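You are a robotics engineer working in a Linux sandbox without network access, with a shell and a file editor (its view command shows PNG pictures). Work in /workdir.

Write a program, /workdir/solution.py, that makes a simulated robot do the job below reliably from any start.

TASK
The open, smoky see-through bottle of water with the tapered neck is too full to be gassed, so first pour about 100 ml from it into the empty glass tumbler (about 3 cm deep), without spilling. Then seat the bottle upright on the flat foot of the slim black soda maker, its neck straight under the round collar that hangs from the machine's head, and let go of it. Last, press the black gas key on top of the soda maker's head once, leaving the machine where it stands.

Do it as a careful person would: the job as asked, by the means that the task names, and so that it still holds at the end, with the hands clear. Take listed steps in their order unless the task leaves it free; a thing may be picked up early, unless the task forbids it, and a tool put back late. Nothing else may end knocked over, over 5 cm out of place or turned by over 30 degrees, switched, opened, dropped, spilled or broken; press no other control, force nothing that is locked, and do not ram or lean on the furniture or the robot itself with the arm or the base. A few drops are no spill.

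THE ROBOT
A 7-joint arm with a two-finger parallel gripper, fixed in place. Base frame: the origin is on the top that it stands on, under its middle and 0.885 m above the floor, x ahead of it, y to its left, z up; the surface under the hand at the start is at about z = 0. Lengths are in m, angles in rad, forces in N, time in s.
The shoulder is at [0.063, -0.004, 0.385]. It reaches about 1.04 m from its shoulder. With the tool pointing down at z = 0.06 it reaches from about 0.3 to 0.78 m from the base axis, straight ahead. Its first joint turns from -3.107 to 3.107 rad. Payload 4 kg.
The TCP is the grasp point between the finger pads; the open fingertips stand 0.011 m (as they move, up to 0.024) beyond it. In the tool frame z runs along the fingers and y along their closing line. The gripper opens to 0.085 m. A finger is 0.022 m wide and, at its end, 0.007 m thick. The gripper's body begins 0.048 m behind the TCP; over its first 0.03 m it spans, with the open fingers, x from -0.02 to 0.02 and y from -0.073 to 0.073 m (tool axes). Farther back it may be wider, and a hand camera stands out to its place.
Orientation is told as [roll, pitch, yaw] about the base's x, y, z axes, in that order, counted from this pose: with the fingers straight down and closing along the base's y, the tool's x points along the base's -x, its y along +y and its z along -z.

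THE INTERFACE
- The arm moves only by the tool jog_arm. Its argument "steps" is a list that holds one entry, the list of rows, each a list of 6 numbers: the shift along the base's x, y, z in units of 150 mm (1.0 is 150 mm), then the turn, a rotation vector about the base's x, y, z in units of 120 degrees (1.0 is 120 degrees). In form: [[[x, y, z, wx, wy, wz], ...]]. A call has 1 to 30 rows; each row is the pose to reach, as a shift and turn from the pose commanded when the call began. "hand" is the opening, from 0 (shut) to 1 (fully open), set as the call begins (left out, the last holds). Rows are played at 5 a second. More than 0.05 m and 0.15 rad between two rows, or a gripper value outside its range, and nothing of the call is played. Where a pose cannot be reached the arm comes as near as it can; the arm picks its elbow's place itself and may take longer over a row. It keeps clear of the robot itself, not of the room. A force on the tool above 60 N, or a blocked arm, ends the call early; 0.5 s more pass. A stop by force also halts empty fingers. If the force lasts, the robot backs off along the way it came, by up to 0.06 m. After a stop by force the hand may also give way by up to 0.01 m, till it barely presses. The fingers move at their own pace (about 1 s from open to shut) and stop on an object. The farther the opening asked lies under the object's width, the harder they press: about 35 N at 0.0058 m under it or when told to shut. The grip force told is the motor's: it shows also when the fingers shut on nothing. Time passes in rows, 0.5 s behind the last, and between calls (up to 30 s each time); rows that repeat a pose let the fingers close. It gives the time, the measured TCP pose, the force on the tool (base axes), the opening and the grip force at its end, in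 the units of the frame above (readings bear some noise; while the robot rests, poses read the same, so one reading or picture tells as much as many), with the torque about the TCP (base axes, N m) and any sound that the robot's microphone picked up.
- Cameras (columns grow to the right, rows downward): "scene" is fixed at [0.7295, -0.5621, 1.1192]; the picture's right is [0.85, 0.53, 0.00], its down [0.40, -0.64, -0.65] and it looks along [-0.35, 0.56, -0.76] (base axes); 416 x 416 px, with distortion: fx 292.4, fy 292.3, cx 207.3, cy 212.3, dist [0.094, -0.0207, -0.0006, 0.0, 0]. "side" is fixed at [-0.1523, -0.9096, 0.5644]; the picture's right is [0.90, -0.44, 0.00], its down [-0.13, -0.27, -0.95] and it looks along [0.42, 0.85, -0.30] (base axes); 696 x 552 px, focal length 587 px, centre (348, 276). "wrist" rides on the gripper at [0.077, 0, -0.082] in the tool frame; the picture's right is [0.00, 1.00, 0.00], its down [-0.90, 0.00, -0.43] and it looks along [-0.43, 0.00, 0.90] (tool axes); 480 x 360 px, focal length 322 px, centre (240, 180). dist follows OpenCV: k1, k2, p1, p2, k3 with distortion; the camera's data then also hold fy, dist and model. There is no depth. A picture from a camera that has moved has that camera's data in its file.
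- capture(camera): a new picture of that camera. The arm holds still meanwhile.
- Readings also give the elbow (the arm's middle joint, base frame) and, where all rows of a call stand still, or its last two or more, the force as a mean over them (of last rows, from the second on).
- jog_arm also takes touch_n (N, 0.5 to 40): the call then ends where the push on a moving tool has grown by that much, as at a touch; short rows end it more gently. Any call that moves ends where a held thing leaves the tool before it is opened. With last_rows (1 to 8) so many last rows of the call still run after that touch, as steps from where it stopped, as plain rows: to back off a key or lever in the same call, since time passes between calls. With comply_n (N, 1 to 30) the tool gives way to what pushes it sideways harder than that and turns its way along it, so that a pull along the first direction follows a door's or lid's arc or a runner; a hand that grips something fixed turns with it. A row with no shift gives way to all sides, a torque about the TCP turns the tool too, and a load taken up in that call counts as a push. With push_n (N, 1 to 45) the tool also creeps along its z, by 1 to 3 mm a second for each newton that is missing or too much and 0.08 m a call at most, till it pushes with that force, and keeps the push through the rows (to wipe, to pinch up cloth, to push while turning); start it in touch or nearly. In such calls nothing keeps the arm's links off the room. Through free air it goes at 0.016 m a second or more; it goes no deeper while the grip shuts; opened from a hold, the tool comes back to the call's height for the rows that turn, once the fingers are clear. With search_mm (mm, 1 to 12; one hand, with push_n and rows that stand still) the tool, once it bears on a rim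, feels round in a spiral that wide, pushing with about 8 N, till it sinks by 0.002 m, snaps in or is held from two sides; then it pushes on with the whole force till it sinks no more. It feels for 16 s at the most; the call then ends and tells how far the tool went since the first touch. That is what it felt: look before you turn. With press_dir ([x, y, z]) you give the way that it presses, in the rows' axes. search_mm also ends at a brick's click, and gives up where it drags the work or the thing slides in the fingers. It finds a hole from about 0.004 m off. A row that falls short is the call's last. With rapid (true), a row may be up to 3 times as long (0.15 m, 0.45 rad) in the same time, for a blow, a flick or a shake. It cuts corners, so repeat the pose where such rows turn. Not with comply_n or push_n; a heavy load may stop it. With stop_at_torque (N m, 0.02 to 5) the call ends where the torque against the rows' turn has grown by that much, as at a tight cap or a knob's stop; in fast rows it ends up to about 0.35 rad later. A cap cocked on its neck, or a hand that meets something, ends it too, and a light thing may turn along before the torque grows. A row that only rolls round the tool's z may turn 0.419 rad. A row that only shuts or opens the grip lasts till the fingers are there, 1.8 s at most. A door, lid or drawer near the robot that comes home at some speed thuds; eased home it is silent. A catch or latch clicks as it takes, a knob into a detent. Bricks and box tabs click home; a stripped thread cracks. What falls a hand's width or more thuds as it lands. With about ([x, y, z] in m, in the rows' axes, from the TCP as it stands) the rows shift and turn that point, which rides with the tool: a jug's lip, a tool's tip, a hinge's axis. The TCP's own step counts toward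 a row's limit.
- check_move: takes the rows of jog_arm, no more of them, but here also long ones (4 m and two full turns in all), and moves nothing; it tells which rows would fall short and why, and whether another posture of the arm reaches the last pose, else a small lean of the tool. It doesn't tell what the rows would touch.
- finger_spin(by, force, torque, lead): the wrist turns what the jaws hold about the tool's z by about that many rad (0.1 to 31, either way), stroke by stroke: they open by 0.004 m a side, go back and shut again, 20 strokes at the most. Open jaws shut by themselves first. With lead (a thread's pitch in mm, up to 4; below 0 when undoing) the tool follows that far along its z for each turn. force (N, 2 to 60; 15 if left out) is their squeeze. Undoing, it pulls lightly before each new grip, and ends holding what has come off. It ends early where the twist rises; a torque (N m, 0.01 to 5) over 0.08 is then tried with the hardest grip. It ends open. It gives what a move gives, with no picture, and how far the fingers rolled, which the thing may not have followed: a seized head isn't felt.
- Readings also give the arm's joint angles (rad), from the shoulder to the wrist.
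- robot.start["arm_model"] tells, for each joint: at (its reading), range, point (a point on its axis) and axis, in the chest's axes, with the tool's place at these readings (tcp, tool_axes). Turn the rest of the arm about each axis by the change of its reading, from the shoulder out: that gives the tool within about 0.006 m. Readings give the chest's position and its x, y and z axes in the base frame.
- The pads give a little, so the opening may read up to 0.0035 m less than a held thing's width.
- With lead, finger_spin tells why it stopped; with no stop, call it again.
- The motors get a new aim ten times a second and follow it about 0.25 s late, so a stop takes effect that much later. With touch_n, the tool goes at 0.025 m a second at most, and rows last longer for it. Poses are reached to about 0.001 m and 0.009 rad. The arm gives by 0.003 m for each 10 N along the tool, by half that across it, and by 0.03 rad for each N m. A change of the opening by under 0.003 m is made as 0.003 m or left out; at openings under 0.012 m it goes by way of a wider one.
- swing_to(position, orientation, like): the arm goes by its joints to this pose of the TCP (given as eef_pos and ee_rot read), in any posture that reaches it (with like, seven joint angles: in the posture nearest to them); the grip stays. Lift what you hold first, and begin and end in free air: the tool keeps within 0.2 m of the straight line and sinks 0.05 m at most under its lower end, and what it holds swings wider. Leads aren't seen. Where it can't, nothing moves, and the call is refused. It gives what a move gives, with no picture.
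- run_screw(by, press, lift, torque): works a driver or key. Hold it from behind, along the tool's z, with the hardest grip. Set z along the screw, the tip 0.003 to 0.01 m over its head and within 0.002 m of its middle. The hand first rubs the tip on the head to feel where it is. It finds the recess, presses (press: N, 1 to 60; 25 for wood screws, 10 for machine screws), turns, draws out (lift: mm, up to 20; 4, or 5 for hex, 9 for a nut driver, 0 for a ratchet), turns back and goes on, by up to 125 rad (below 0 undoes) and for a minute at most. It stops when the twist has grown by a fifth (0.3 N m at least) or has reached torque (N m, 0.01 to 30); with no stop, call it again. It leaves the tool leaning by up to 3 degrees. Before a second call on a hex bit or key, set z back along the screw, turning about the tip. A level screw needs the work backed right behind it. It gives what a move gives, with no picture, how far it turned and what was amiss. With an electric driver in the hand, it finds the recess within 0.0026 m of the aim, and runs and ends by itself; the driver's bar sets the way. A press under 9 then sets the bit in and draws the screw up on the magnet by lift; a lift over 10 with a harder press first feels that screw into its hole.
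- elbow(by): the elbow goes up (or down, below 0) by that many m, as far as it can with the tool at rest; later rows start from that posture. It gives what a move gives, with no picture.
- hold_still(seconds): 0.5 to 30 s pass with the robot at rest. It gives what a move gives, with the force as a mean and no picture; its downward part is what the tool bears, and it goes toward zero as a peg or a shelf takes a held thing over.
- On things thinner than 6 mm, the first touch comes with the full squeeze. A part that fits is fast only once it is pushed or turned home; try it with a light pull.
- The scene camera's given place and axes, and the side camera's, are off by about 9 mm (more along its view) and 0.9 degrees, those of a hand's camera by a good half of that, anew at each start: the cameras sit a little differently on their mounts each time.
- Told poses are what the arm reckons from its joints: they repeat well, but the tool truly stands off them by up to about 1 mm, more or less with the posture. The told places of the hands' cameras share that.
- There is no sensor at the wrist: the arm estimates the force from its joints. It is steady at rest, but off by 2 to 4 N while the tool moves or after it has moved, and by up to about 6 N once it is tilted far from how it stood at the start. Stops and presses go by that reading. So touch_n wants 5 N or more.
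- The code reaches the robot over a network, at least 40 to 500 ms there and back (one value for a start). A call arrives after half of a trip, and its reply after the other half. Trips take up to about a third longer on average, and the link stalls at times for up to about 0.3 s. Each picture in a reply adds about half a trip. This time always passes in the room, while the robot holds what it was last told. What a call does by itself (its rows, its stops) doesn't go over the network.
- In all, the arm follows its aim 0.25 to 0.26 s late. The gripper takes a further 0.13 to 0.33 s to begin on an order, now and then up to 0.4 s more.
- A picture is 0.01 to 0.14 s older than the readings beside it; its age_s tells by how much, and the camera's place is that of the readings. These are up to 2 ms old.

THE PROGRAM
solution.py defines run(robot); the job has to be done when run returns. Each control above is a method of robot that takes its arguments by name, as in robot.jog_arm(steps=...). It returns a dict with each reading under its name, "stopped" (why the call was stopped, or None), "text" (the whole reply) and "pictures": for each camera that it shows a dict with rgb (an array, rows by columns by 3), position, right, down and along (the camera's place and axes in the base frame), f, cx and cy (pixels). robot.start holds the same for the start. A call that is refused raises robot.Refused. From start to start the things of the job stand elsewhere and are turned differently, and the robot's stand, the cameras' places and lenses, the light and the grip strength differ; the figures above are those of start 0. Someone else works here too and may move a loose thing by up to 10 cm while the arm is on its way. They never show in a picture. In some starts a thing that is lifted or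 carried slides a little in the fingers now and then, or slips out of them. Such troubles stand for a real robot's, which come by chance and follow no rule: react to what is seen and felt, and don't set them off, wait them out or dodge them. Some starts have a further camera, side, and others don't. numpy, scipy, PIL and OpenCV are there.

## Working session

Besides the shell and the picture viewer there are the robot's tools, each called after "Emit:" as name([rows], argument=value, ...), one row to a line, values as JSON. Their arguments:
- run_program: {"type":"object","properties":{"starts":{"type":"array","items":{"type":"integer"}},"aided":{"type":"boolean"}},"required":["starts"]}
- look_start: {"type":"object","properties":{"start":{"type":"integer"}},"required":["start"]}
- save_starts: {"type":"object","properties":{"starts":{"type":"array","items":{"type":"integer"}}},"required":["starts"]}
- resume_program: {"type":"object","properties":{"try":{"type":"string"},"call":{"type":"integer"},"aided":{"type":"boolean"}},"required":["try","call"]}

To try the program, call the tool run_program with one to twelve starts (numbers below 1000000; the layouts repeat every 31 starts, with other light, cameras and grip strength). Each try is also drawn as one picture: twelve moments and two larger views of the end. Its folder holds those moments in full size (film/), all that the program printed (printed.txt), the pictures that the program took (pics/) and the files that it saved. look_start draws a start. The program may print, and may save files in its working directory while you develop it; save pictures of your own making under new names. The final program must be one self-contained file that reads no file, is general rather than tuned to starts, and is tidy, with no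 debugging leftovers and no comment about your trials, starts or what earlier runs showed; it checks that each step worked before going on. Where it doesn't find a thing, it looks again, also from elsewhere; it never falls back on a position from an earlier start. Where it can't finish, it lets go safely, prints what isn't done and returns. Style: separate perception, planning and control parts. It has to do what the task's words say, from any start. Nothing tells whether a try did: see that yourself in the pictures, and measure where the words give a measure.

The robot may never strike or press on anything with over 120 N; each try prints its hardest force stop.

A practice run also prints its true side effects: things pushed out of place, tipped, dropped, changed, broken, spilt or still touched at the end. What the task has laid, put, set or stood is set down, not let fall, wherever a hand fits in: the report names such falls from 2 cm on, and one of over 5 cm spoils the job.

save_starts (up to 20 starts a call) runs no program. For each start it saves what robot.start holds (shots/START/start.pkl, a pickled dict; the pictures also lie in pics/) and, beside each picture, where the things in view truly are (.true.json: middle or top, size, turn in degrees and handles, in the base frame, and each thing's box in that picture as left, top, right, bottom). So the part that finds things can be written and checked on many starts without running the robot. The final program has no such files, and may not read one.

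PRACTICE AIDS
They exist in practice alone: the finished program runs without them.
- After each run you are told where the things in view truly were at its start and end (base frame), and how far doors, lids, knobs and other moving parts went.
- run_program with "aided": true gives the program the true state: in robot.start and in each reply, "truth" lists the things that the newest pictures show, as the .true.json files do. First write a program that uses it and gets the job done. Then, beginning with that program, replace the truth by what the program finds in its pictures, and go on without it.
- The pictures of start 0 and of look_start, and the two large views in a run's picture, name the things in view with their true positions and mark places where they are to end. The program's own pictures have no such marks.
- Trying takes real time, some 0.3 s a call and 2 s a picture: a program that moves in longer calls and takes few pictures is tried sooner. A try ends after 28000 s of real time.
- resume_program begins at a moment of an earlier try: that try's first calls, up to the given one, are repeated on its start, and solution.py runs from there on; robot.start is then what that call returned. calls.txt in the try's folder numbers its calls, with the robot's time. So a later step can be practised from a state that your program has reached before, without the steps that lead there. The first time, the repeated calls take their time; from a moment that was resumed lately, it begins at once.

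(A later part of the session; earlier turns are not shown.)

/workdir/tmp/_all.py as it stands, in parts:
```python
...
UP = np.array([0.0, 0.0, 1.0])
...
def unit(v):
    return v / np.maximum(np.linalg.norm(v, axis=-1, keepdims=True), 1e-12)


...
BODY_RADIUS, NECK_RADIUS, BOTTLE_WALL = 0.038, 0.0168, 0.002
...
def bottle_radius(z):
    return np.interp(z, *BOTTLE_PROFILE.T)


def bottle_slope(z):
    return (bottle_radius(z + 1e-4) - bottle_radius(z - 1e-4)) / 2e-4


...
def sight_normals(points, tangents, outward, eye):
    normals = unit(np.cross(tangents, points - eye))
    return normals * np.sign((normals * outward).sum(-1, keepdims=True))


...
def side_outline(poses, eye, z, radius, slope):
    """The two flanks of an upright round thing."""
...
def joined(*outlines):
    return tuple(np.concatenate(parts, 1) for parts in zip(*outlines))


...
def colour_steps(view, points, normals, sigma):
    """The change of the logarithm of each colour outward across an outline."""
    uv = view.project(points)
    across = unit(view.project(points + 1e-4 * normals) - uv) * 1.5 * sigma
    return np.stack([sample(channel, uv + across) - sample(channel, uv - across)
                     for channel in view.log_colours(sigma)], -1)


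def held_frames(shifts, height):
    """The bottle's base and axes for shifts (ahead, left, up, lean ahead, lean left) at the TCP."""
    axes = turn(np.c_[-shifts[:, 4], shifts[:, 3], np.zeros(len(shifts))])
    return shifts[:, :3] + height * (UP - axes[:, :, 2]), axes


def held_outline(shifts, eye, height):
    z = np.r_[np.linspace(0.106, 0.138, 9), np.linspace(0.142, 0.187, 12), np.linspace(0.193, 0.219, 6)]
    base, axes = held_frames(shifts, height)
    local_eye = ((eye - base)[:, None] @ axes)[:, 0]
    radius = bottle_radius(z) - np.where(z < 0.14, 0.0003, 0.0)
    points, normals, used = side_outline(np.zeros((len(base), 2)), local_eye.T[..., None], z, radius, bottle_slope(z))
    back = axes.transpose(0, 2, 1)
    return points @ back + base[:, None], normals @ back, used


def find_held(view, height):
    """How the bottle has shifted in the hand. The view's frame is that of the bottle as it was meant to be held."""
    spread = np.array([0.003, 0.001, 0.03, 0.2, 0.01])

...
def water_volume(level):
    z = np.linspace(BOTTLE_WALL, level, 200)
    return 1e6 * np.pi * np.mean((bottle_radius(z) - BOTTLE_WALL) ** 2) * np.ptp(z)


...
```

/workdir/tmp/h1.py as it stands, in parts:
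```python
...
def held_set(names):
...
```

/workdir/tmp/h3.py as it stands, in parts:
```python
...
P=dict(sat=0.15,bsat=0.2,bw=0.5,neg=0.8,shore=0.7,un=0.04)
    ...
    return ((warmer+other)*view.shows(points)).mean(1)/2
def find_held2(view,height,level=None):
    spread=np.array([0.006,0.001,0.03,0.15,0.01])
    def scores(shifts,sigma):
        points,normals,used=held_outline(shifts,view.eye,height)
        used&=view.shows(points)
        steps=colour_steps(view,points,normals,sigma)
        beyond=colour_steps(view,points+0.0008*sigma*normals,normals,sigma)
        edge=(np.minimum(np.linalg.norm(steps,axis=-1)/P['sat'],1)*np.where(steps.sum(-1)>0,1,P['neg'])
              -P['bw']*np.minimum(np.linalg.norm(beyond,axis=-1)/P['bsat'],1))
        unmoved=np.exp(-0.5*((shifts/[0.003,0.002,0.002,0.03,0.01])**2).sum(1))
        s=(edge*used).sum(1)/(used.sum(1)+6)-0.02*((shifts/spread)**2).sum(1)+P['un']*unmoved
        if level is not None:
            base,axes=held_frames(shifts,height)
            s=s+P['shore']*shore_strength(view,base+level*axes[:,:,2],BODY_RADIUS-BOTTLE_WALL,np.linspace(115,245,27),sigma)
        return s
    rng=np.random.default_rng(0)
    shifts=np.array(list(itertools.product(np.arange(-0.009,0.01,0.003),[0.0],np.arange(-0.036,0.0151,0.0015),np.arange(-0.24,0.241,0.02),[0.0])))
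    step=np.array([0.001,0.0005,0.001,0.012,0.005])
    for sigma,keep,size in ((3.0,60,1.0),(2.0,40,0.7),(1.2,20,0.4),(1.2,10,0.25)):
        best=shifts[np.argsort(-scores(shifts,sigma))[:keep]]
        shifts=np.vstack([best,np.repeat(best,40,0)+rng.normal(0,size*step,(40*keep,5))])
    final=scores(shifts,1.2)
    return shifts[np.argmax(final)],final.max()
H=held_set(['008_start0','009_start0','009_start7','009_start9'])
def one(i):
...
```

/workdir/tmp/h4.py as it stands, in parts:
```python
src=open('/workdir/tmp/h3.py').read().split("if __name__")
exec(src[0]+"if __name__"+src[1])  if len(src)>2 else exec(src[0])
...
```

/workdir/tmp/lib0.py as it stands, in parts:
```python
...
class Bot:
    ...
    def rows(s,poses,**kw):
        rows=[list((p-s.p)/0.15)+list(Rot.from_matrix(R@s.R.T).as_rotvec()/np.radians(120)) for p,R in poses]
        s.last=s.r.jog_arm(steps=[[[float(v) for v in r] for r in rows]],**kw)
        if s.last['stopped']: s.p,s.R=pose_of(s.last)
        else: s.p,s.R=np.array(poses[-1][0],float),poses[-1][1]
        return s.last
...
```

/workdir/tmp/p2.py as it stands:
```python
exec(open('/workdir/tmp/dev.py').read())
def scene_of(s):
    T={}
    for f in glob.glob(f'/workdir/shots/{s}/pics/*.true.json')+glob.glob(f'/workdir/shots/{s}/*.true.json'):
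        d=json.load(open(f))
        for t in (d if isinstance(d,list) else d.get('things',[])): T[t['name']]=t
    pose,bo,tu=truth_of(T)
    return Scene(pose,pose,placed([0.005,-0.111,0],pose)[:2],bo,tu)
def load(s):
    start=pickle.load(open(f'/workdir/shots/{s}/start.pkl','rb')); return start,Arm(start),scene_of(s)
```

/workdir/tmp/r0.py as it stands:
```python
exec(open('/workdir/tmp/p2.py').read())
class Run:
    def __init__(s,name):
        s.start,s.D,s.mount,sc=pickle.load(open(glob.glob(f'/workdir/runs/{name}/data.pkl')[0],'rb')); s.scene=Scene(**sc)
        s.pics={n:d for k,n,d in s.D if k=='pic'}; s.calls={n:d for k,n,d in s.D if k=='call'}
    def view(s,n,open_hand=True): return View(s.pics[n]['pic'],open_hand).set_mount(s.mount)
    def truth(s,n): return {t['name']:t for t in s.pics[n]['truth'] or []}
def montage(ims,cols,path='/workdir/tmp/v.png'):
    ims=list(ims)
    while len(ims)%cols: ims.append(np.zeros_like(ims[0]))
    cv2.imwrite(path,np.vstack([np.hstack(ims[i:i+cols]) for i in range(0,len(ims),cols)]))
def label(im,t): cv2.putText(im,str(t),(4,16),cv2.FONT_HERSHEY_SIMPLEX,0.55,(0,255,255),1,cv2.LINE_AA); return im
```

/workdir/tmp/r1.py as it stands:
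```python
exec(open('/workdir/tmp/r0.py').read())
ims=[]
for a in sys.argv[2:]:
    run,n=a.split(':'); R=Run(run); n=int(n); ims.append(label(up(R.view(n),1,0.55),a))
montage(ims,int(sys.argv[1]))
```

View /workdir/tmp/v.png

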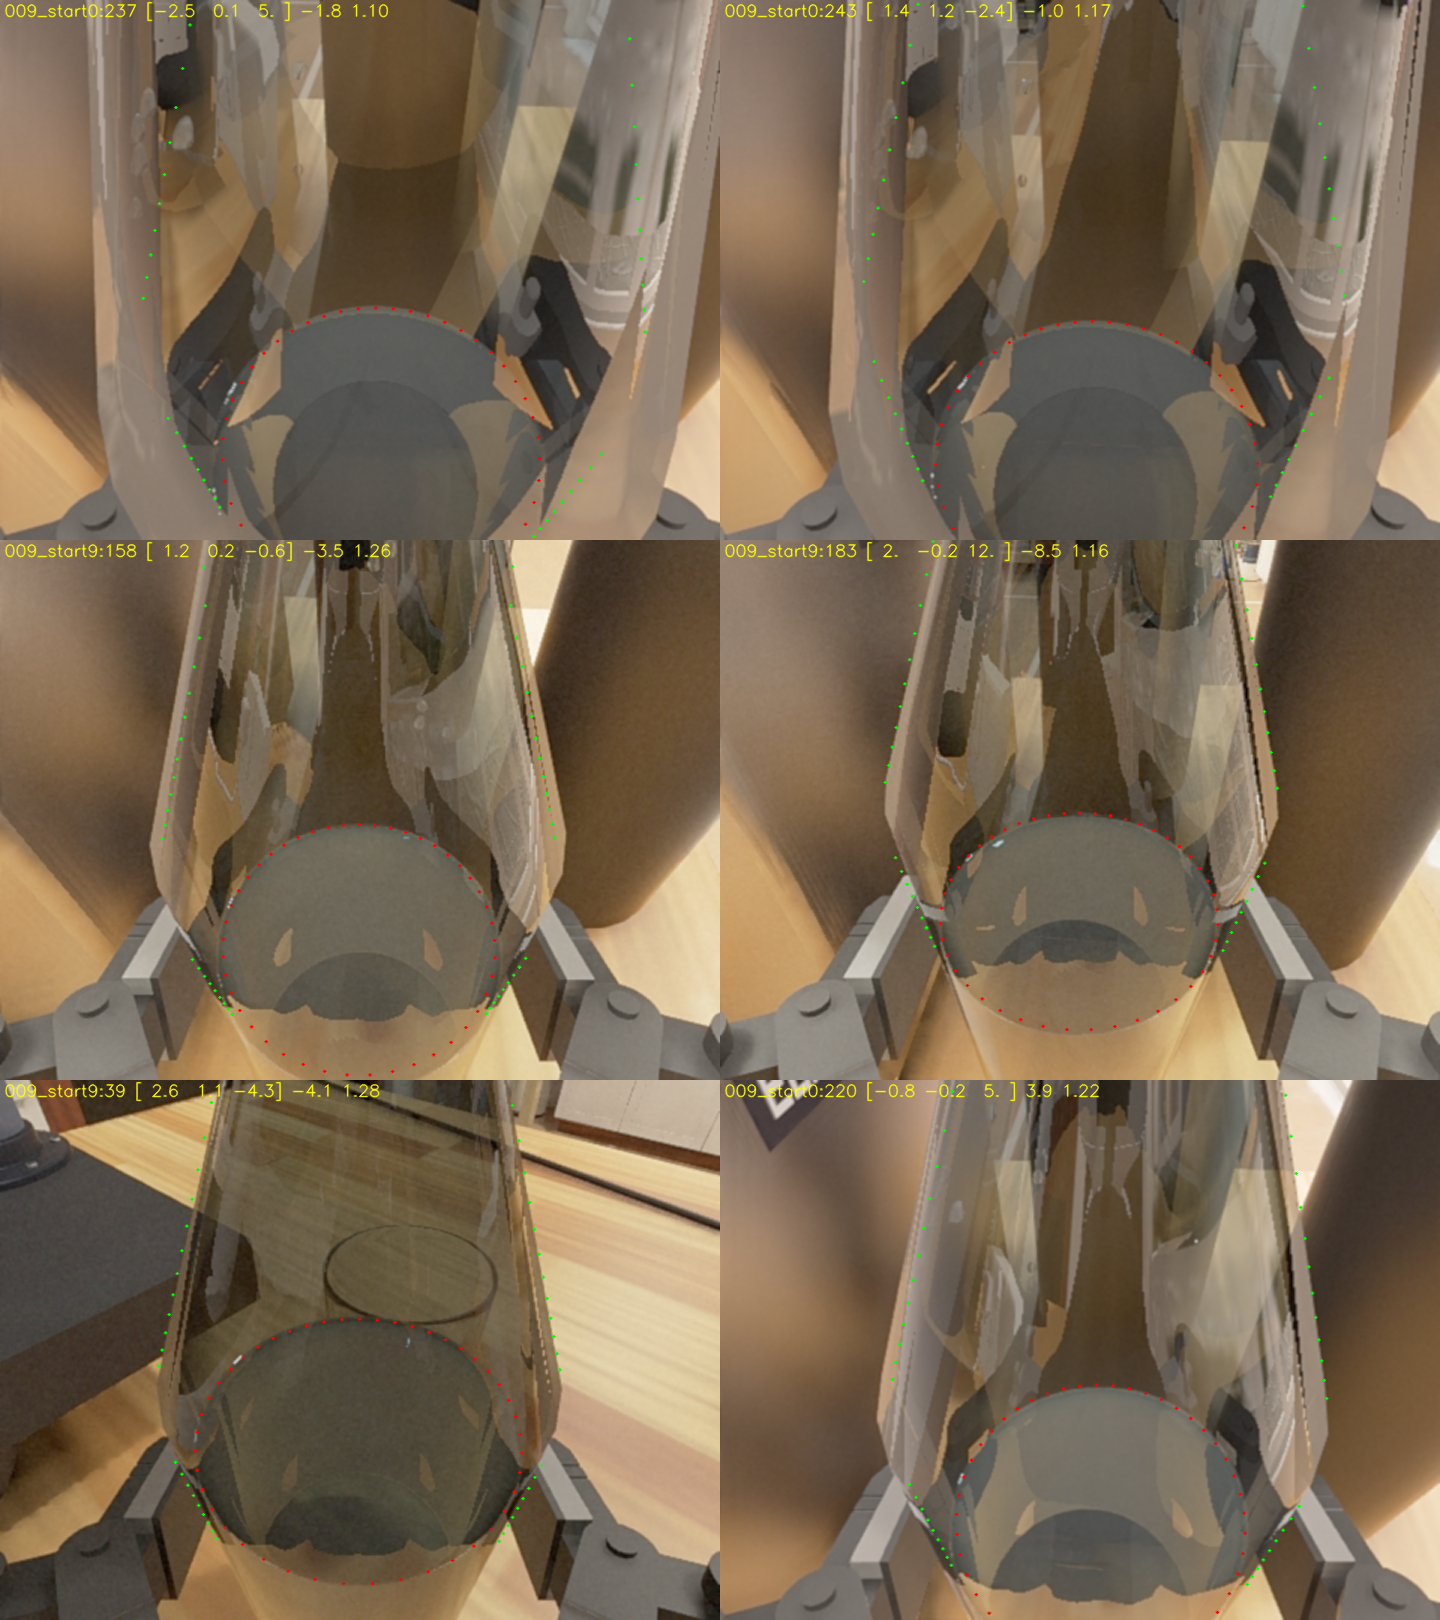

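```bash
cd /workdir && python - <<'EOF'
s=open('tmp/h3.py').read()
s=s.replace("def find_held2(",'''def held_outline(shifts, eye, height):
    z = np.r_[np.linspace(0.106, 0.139, 8), np.linspace(0.141, 0.187, 12), np.linspace(0.193, 0.219, 6)]
    base, axes = held_frames(shifts, height)
    local_eye = ((eye - base)[:, None] @ axes)[:, 0]
    points, normals, used = side_outline(np.zeros((len(base), 2)), local_eye.T[..., None], z,
                                         bottle_radius(z) - 0.0002, bottle_slope(z))
    share = np.linspace(0.15, 0.85, 5)[:, None]
    outward = np.hstack([unit((points[:, k, None] * (1 - share) + points[:, k + 1, None] * share) * [1, 1, 0]) for k in (7, 7 + len(z))])
    shoulder = 0.14 * UP + (BODY_RADIUS - 0.0002) * outward
    points, normals, used = joined((points, normals, used), (shoulder, sight_normals(shoulder, np.cross(UP, outward), outward, local_eye[:, None]), np.ones(outward.shape[:2], bool)))
    back = axes.transpose(0, 2, 1)
    return points @ back + base[:, None], normals @ back, used
def find_held2(''')
s=s.replace("beyond=colour_steps(view,points+0.0008*sigma*normals,normals,sigma)","beyond=np.max([np.linalg.norm(colour_steps(view,points+d*normals,normals,sigma),axis=-1) for d in (0.0008*sigma,0.0008*sigma+0.001)],0)")
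s=s.replace("np.linalg.norm(beyond,axis=-1)/P['bsat']","beyond/P['bsat']")
s=s.replace("np.arange(-0.24,0.241,0.02)","np.arange(-0.32,0.321,0.02)").replace("np.arange(-0.009,0.01,0.003)","np.arange(-0.012,0.0121,0.003)")
s=s.replace("H=held_set(['008_start0','009_start0','009_start7','009_start9'])","H=[h for h in held_set(['008_start0','009_start0','009_start7','009_start9']) if not (h['name']=='008_start0' and h['n'] in (93,95,126,128))]")
open('tmp/h3.py','w').write(s)
EOF
time python tmp/h3.py; python tmp/h3.py sat=0.1 bsat=0.15 neg=1
```

```text
009_start0 220 c [-1.8 -0.2  8.7] err [-0.5  0.7 -0.1] lean 8.4 tilt 8.5 true 6 sc 1.16
009_start0 224 c [-3.7 -0.6  7.8] err [15.2  1.1 -8.2] lean 1.8 tilt 3.3 true 14 sc 0.89
009_start0 237 c [-11.2  -0.4   9.3] err [ 8.9  0.6 -3.9] lean -0.6 tilt 0.4 true 11 sc 1.05
009_start0 239 c [-9.2 -0.2 -1.4] err [ 9.6  1.1 -2.3] lean 0.7 tilt 0.9 true 17 sc 0.91
009_start0 241 c [-8.9 -0.1  1.4] err [ 9.6  1.3 -1.4] lean 0.4 tilt 0.5 true 17 sc 0.94
009_start0 243 c [-8.1 -0.7 -0.3] err [ 8.4  1.9 -1.2] lean -1.0 tilt 0.9 true 15 sc 1.11
009_start0 245 c [-7.7 -0.4 -0.9] err [ 8.1  1.5 -0.9] lean 1.0 tilt 1.1 true 15 sc 1.09
009_start0 249 c [-8.8 -0.4 -1.1] err [ 8.3  1.3 -1.6] lean -5.4 tilt 5.2 true 15 sc 1.00
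009_start9 39 c [ 1.3 -0.1 -3.4] err [ 0.6  1.  -0.6] lean -4.3 tilt 4.3 true 1 sc 1.25
009_start9 162 c [-0.9 -0.3  5.6] err [ 0.8  0.5 -2.3] lean 1.0 tilt 0.9 true 4 sc 1.15
009_start9 254 c [7.  0.  2.2] err [-2.3  0.5  2.2] lean 11.9 tilt 11.7 true 4 sc 1.17
009_start9 256 c [7.6 0.5 2.2] err [-1.2 -0.6  1.7] lean 7.8 tilt 7.6 true 4 sc 1.14
009_start9 348 c [-1.7 -0.4  4.4] err [-0.8  0.4  1.4] lean 5.4 tilt 5.2 true 2 sc 1.15
136 median [-0.019   0.7347 -0.3676  0.2902  1.2448] mad [0.5589 0.4895 0.5135 0.513  0.0746] min sc [0.6104 0.6184 0.6213 0.6214 0.6244] t 1.0490491230000032
009_start0 220 c [-1.8 -0.2  8.7] err [-0.5  0.8  0. ] lean 8.7 tilt 8.8 true 6 sc 1.26
009_start0 239 c [-9.2 -0.2 -1.4] err [ 9.4  1.  -2.2] lean 1.0 tilt 1.2 true 17 sc 1.02
009_start0 241 c [-8.9 -0.1  1.4] err [ 9.9  1.  -1.4] lean 1.4 tilt 1.1 true 17 sc 1.04
009_start9 139 c [ -0.2  -0.5 -13.7] err [-0.7  1.3  0.7] lean 3.1 tilt 3.3 true 0 sc 1.26
009_start9 256 c [7.6 0.5 2.2] err [-1.1 -0.6  1.7] lean 7.2 tilt 7.0 true 4 sc 1.19
009_start9 348 c [-1.7 -0.4  4.4] err [-0.7  0.2  1.6] lean 4.8 tilt 4.6 true 2 sc 1.24
009_start9 350 c [-1.6 -0.2  5.3] err [-0.6 -0.   0.8] lean 4.8 tilt 4.6 true 2 sc 1.20
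136 median [-0.1857  0.7171 -0.0575  0.25    1.2949] mad [0.5181 0.5174 0.4163 0.4491 0.062 ] min sc [0.6159 0.6342 0.6446 0.6476 0.6576] t 0.8844465199999973
real	1m16.566s
user	2m22.214s
sys	0m7.310s
```

```bash
cd /workdir && python tmp/h3.py sat=0.07 bsat=0.12 neg=1; python tmp/h3.py sat=0.1 bsat=0.15 neg=1 bw=0.75 shore=0.5;  python tmp/h3.py sat=0.1 bsat=0.15 neg=1 shore=0.0
```

```text
009_start0 224 c [-3.7 -0.6  7.8] err [14.8  0.9 -8.1] lean 1.8 tilt 3.3 true 14 sc 1.06
009_start0 237 c [-11.2  -0.4   9.3] err [ 8.4  0.4 -3.8] lean -2.0 tilt 1.8 true 11 sc 1.18
009_start0 239 c [-9.2 -0.2 -1.4] err [ 7.7  0.7 -3.1] lean -5.7 tilt 5.5 true 17 sc 1.03
009_start0 241 c [-8.9 -0.1  1.4] err [ 7.5  0.2 -0.1] lean -1.3 tilt 1.6 true 17 sc 1.03
009_start0 243 c [-8.1 -0.7 -0.3] err [ 7.3  1.6 -0.1] lean -1.0 tilt 0.9 true 15 sc 1.18
009_start0 245 c [-7.7 -0.4 -0.9] err [6.4 1.1 0.3] lean -0.5 tilt 0.4 true 15 sc 1.21
009_start9 139 c [ -0.2  -0.5 -13.7] err [-0.5  1.3  0.7] lean 2.9 tilt 3.1 true 0 sc 1.26
009_start9 181 c [ 1.9  0.1 12.9] err [-0.4  0.5  0.1] lean -2.5 tilt 2.4 true 5 sc 1.22
009_start9 254 c [7.  0.  2.2] err [-1.2 -0.2 -1. ] lean -1.3 tilt 1.5 true 4 sc 1.20
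009_start9 256 c [7.6 0.5 2.2] err [-1.5 -0.5  2.2] lean 8.2 tilt 8.0 true 4 sc 1.18
009_start9 350 c [-1.6 -0.2  5.3] err [-0.7 -0.   1. ] lean 4.8 tilt 4.7 true 2 sc 1.18
136 median [-0.2887  0.7356 -0.1236  0.3044  1.2786] mad [0.608  0.4742 0.5267 0.4732 0.0586] min sc [0.6105 0.6272 0.6294 0.6319 0.6388] t 1.1488092360000053
009_start0 237 c [-11.2  -0.4   9.3] err [1.1 1.7 1.1] lean -8.3 tilt 8.1 true 11 sc 0.97
009_start9 139 c [ -0.2  -0.5 -13.7] err [-0.4  1.3  0.8] lean 2.6 tilt 2.8 true 0 sc 0.97
009_start9 256 c [7.6 0.5 2.2] err [-1.2 -0.6  2. ] lean 7.7 tilt 7.5 true 4 sc 0.87
009_start9 348 c [-1.7 -0.4  4.4] err [-0.8  0.2  1.6] lean 4.9 tilt 4.7 true 2 sc 0.93
009_start9 350 c [-1.6 -0.2  5.3] err [-0.6  0.   0.9] lean 4.7 tilt 4.5 true 2 sc 0.92
136 median [-0.2458  0.7205 -0.129   0.2839  0.991 ] mad [0.5621 0.5205 0.5346 0.4799 0.0625] min sc [0.4841 0.5048 0.5142 0.5178 0.5477] t 1.0754669519999993
008_start0 246 c [ -3.2  -0.2 -16.6] err [11.4  0.3 30.8] lean 3.3 tilt 2.9 true 0 sc 0.52
009_start0 224 c [-3.7 -0.6  7.8] err [-1.4  0.1  2.9] lean -12.9 tilt 11.5 true 14 sc 0.51
009_start0 237 c [-11.2  -0.4   9.3] err [ 8.6  0.4 -3.9] lean -2.0 tilt 1.8 true 11 sc 0.52
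009_start0 239 c [-9.2 -0.2 -1.4] err [ 5.7  0.6 16.2] lean -1.9 tilt 1.8 true 17 sc 0.56
009_start0 241 c [-8.9 -0.1  1.4] err [ 6.4  0.4 16.5] lean -1.6 tilt 1.9 true 17 sc 0.56
009_start0 243 c [-8.1 -0.7 -0.3] err [7.8 1.4 0.5] lean -1.0 tilt 0.9 true 15 sc 0.54
009_start0 245 c [-7.7 -0.4 -0.9] err [ 7.5  0.4 15.7] lean -2.9 tilt 2.8 true 15 sc 0.52
009_start0 249 c [-8.8 -0.4 -1.1] err [ 7.1  0.4 15.5] lean -0.6 tilt 0.4 true 15 sc 0.54
009_start9 246 c [3.7 0.1 8.7] err [-0.  -0.3  0.7] lean -3.9 tilt 3.6 true 1 sc 0.59
009_start9 252 c [7.7 0.1 2.1] err [-4.  -0.2  1. ] lean 5.7 tilt 6.1 true 4 sc 0.56
009_start9 254 c [7.  0.  2.2] err [-1.5 -0.  -1.3] lean 0.1 tilt 0.1 true 4 sc 0.55
009_start9 256 c [7.6 0.5 2.2] err [-0.8 -0.6  1.9] lean 7.4 tilt 7.2 true 4 sc 0.56
009_start9 346 c [-1.1 -0.1  5. ] err [0.8 0.4 0.6] lean -0.0 tilt 0.3 true 3 sc 0.63
136 median [0.0837 0.6388 0.1261 0.2951 0.6589] mad [0.525  0.4877 0.6756 0.5857 0.0361] min sc [0.5077 0.5177 0.5212 0.5224 0.543 ] t 1.0492475429999928
```

```bash
cd /workdir && cat > tmp/s1.py <<'EOF'
exec(open('/workdir/tmp/r0.py').read())
import re
def stand_set(names):
    out=[]
    for name in names:
        R=Run(name); level=None; n=None; rows=[]
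        for line in open(f'/workdir/runs/{name}/log.txt'):
            m=re.search(r'#(\d+) picture',line)
            if m: n=int(m.group(1))
            m=re.search(r'< water += ([0-9.]+)',line)
            if m:
                level=brentq(lambda l: water_volume(l)-float(m.group(1)),0.02,0.2)
                if rows and rows[-1]['n']==n: rows[-1]['level']=level
            m=re.search(r'< search_near .*= \(\[([-0-9.]+), ([-0-9.]+)\], ([0-9.]+)\)',line)
            if m: last=(np.array([float(m.group(1)),float(m.group(2))]),float(m.group(3)))
            if '< locate_bottle' in line:
                T=R.truth(n).get('soda bottle')
                if T: rows.append(dict(name=name,n=n,view=R.view(n),T=T,level=level,ok='True' in line,est=last[0],share=last[1],scene=R.scene,mount=R.mount))
        first=[r['level'] for r in rows if r['level']][0]
        for r in rows: r['level']=r['level'] or first
        out+=rows
    return out
if sys.argv[-1]=='list':
    for h in stand_set(['008_start0','009_start0','009_start7','009_start9']):
        T=h['T']; print(h['name'],h['n'],h['ok'],'%.2f'%h['share'],'err',np.round((h['est']-T['centre'][:2])*1000,1),'z',T['centre'][2],'tilt',T['tilt'],'to maker %.3f'%np.linalg.norm(T['centre'][:2]-h['scene'].maker[:2]),'%.4f'%h['level'])
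EOF
python tmp/s1.py list
```

```text
008_start0 18 True 0.84 err [0.1 0.5] z 0.111 tilt 0 to maker 0.433 0.1172
008_start0 33 True 0.74 err [-0.7  1. ] z 0.111 tilt 0 to maker 0.433 0.1172
008_start0 51 True 0.90 err [-0.9  2.1] z 0.111 tilt 0 to maker 0.849 0.1172
008_start0 57 True 0.87 err [-0.8  1.7] z 0.111 tilt 0 to maker 0.849 0.1172
008_start0 64 True 0.94 err [-1.4  1.4] z 0.111 tilt 0 to maker 0.849 0.1175
008_start0 73 True 0.94 err [-0.7  2.2] z 0.111 tilt 0 to maker 0.849 0.1175
008_start0 100 True 0.97 err [-0.2  1.9] z 0.111 tilt 0 to maker 0.879 0.1175
008_start0 108 True 0.97 err [0.2 2.2] z 0.111 tilt 0 to maker 0.879 0.0995
008_start0 133 True 0.97 err [-0.6  1.4] z 0.111 tilt 0 to maker 0.875 0.0995
008_start0 145 True 0.90 err [0.2 1.5] z 0.111 tilt 0 to maker 0.875 0.0910
008_start0 165 True 0.68 err [-0.2  1.1] z 0.111 tilt 0 to maker 0.227 0.0910
008_start0 179 True 0.71 err [-0.4  1. ] z 0.111 tilt 0 to maker 0.209 0.0910
008_start0 191 False 0.26 err [-11.6  -0.2] z 0.111 tilt 0 to maker 0.206 0.0910
008_start0 194 False 0.44 err [2.4 7.7] z 0.111 tilt 0 to maker 0.206 0.0910
008_start0 196 False 0.44 err [ 9.1 29.4] z 0.111 tilt 0 to maker 0.206 0.0910
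008_start0 216 True 0.70 err [0.2 0.5] z 0.111 tilt 0 to maker 0.206 0.0910
008_start0 227 True 0.61 err [-0.2  1.1] z 0.111 tilt 0 to maker 0.206 0.0910
008_start0 239 True 0.61 err [-0.7  0.8] z 0.111 tilt 0 to maker 0.206 0.0910
008_start0 254 True 0.52 err [2.6 7.7] z 0.111 tilt 0 to maker 0.208 0.0910
008_start0 268 True 0.74 err [-1.5  1.2] z 0.111 tilt 0 to maker 0.209 0.0910
009_start0 18 True 0.86 err [0.  0.4] z 0.111 tilt 0 to maker 0.433 0.0967
009_start0 35 True 0.81 err [-0.7  0.8] z 0.111 tilt 0 to maker 0.433 0.0967
009_start0 55 True 0.94 err [-0.3  1.6] z 0.111 tilt 0 to maker 0.798 0.0967
009_start0 64 True 0.93 err [0.6 2.3] z 0.111 tilt 0 to maker 0.798 0.0967
009_start0 74 True 0.93 err [0.4 2. ] z 0.111 tilt 0 to maker 0.798 0.0967
009_start0 98 True 0.93 err [-0.2  0.8] z 0.111 tilt 0 to maker 0.825 0.0967
009_start0 122 True 1.00 err [0.7 1.6] z 0.111 tilt 0 to maker 0.828 0.0905
009_start0 131 True 0.84 err [0.1 1.7] z 0.111 tilt 0 to maker 0.828 0.0905
009_start0 153 True 0.58 err [3.5 4.6] z 0.111 tilt 0 to maker 0.142 0.0905
009_start0 164 False 0.42 err [11.  21.1] z 0.111 tilt 0 to maker 0.132 0.0905
009_start0 167 True 0.46 err [5.7 4.4] z 0.111 tilt 0 to maker 0.132 0.0905
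009_start0 169 True 0.52 err [-3.4 -0.6] z 0.111 tilt 0 to maker 0.132 0.0905
009_start0 187 True 0.58 err [-0.3  0.7] z 0.111 tilt 0 to maker 0.110 0.0905
009_start0 207 True 0.63 err [-1.2  0.3] z 0.111 tilt 0 to maker 0.113 0.0905
009_start0 232 True 0.55 err [17.4 20.6] z 0.116 tilt 14 to maker 0.131 0.0905
009_start0 255 False 0.13 err [ 10.9 -17.5] z 0.117 tilt 18 to maker 0.123 0.0905
009_start0 258 False 0.42 err [21.2 27.5] z 0.117 tilt 18 to maker 0.123 0.0905
009_start0 260 False 0.38 err [24.8 26.8] z 0.117 tilt 18 to maker 0.123 0.0905
009_start0 272 False 0.30 err [ 15.  -19.9] z 0.117 tilt 18 to maker 0.123 0.0905
009_start0 274 False 0.40 err [ 46.3 -25. ] z 0.117 tilt 18 to maker 0.123 0.0905
009_start0 277 False 0.00 err [-302.  390.] z 0.117 tilt 18 to maker 0.123 0.0905
009_start0 279 False 0.00 err [-303.  409.] z 0.117 tilt 18 to maker 0.123 0.0905
009_start0 303 False 0.42 err [25.9 25.3] z 0.117 tilt 18 to maker 0.123 0.0905
009_start0 305 False 0.30 err [37.6 19.5] z 0.117 tilt 18 to maker 0.123 0.0905
009_start0 307 False 0.38 err [  7.3 -26.2] z 0.117 tilt 18 to maker 0.123 0.0905
009_start0 334 False 0.34 err [21.2  0.3] z 0.117 tilt 18 to maker 0.123 0.0905
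009_start7 27 True 1.00 err [0.1 1.1] z 0.111 tilt 0 to maker 0.371 0.0980
009_start7 31 True 0.90 err [0.8 0.6] z 0.111 tilt 0 to maker 0.371 0.0980
009_start7 43 True 0.93 err [0.5 1.2] z 0.111 tilt 0 to maker 0.282 0.0980
009_start7 52 True 0.76 err [0.1 1. ] z 0.111 tilt 0 to maker 0.282 0.0980
009_start7 76 True 0.90 err [-0.9  1.1] z 0.111 tilt 0 to maker 0.281 0.0980
009_start7 100 True 0.86 err [0.1 0.8] z 0.111 tilt 0 to maker 0.283 0.0898
009_start7 105 True 0.90 err [0.  1.2] z 0.111 tilt 0 to maker 0.283 0.0898
009_start7 127 True 0.61 err [-0.6 -0.4] z 0.127 tilt 0 to maker 0.001 0.0898
009_start9 23 False 1.00 err [0.1 0.9] z 0.111 tilt 0 to maker 0.267 0.1180
009_start9 25 True 1.00 err [-0.2  0.6] z 0.111 tilt 0 to maker 0.267 0.1180
009_start9 30 True 0.94 err [-0.4  0.1] z 0.111 tilt 0 to maker 0.267 0.1180
009_start9 46 True 0.90 err [ 0.7 -1.5] z 0.111 tilt 0 to maker 0.551 0.1180
009_start9 57 True 0.79 err [ 0.8 -1.5] z 0.111 tilt 0 to maker 0.551 0.1180
009_start9 68 True 0.83 err [ 0.4 -1.8] z 0.111 tilt 0 to maker 0.551 0.1180
009_start9 77 True 0.86 err [ 0.9 -1.5] z 0.111 tilt 0 to maker 0.551 0.1180
009_start9 86 True 0.86 err [ 1.2 -1.3] z 0.111 tilt 0 to maker 0.551 0.1180
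009_start9 98 True 0.79 err [ 0.9 -1.1] z 0.111 tilt 0 to maker 0.551 0.1180
009_start9 106 True 0.86 err [ 1.3 -1.4] z 0.111 tilt 0 to maker 0.551 0.1182
009_start9 127 True 0.83 err [ 0.9 -1.4] z 0.111 tilt 0 to maker 0.577 0.0953
009_start9 134 True 0.84 err [ 0.1 -1.1] z 0.111 tilt 0 to maker 0.577 0.0953
009_start9 145 True 0.84 err [ 0.  -1.3] z 0.111 tilt 0 to maker 0.573 0.0953
009_start9 169 True 0.76 err [-0.5 -0.1] z 0.111 tilt 0 to maker 0.106 0.0953
009_start9 174 True 0.55 err [ 3.  -6.8] z 0.111 tilt 0 to maker 0.106 0.0953
009_start9 188 False 0.55 err [26.7 -0.2] z 0.111 tilt 0 to maker 0.104 0.0953
009_start9 199 True 0.50 err [-0.1  0.2] z 0.111 tilt 0 to maker 0.104 0.0953
009_start9 208 True 0.52 err [-7.8 -2.5] z 0.111 tilt 0 to maker 0.104 0.0953
009_start9 218 True 0.45 err [ -6.7 -16. ] z 0.111 tilt 0 to maker 0.106 0.0953
009_start9 225 False 0.28 err [  1.8 -10.3] z 0.111 tilt 0 to maker 0.110 0.0953
009_start9 228 True 0.60 err [ 2.4 -0.5] z 0.111 tilt 0 to maker 0.110 0.0953
009_start9 230 False 0.35 err [-8.6  0.7] z 0.111 tilt 0 to maker 0.110 0.0953
009_start9 233 True 0.54 err [ 2.1 -1.3] z 0.111 tilt 0 to maker 0.110 0.0953
009_start9 235 True 0.45 err [-7.2  3.1] z 0.111 tilt 0 to maker 0.110 0.0953
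009_start9 263 True 0.81 err [-0.6 -0.8] z 0.111 tilt 0 to maker 0.115 0.0953
009_start9 266 False 0.32 err [ 1.1 -8.8] z 0.111 tilt 0 to maker 0.115 0.0953
009_start9 269 False 0.28 err [-22.3  10.1] z 0.111 tilt 0 to maker 0.115 0.0953
009_start9 271 False 0.28 err [ -13.  -102.6] z 0.111 tilt 0 to maker 0.115 0.0953
009_start9 292 True 0.46 err [-4.1 -0.2] z 0.111 tilt 0 to maker 0.115 0.0953
009_start9 302 True 0.58 err [-5.5 -0.8] z 0.111 tilt 0 to maker 0.115 0.0953
009_start9 316 False 0.35 err [ 61.9 -14.4] z 0.111 tilt 0 to maker 0.166 0.0953
009_start9 322 False 0.34 err [ 55.9 -11.8] z 0.111 tilt 0 to maker 0.166 0.0953
009_start9 324 True 0.68 err [0.6 0.7] z 0.111 tilt 0 to maker 0.166 0.0953
009_start9 333 True 0.87 err [0.4 1.2] z 0.111 tilt 0 to maker 0.166 0.0953
009_start9 356 True 0.47 err [ 4.2 -0.1] z 0.127 tilt 0 to maker 0.003 0.0953
```

```bash
cd /workdir && python tmp/r1.py 3 008_start0:191 008_start0:194 008_start0:254 009_start0:164 009_start7:127 009_start9:23 009_start9:174 009_start9:218 009_start9:225 009_start9:266 009_start9:316 009_start9:356
```

```text
(no output)
```

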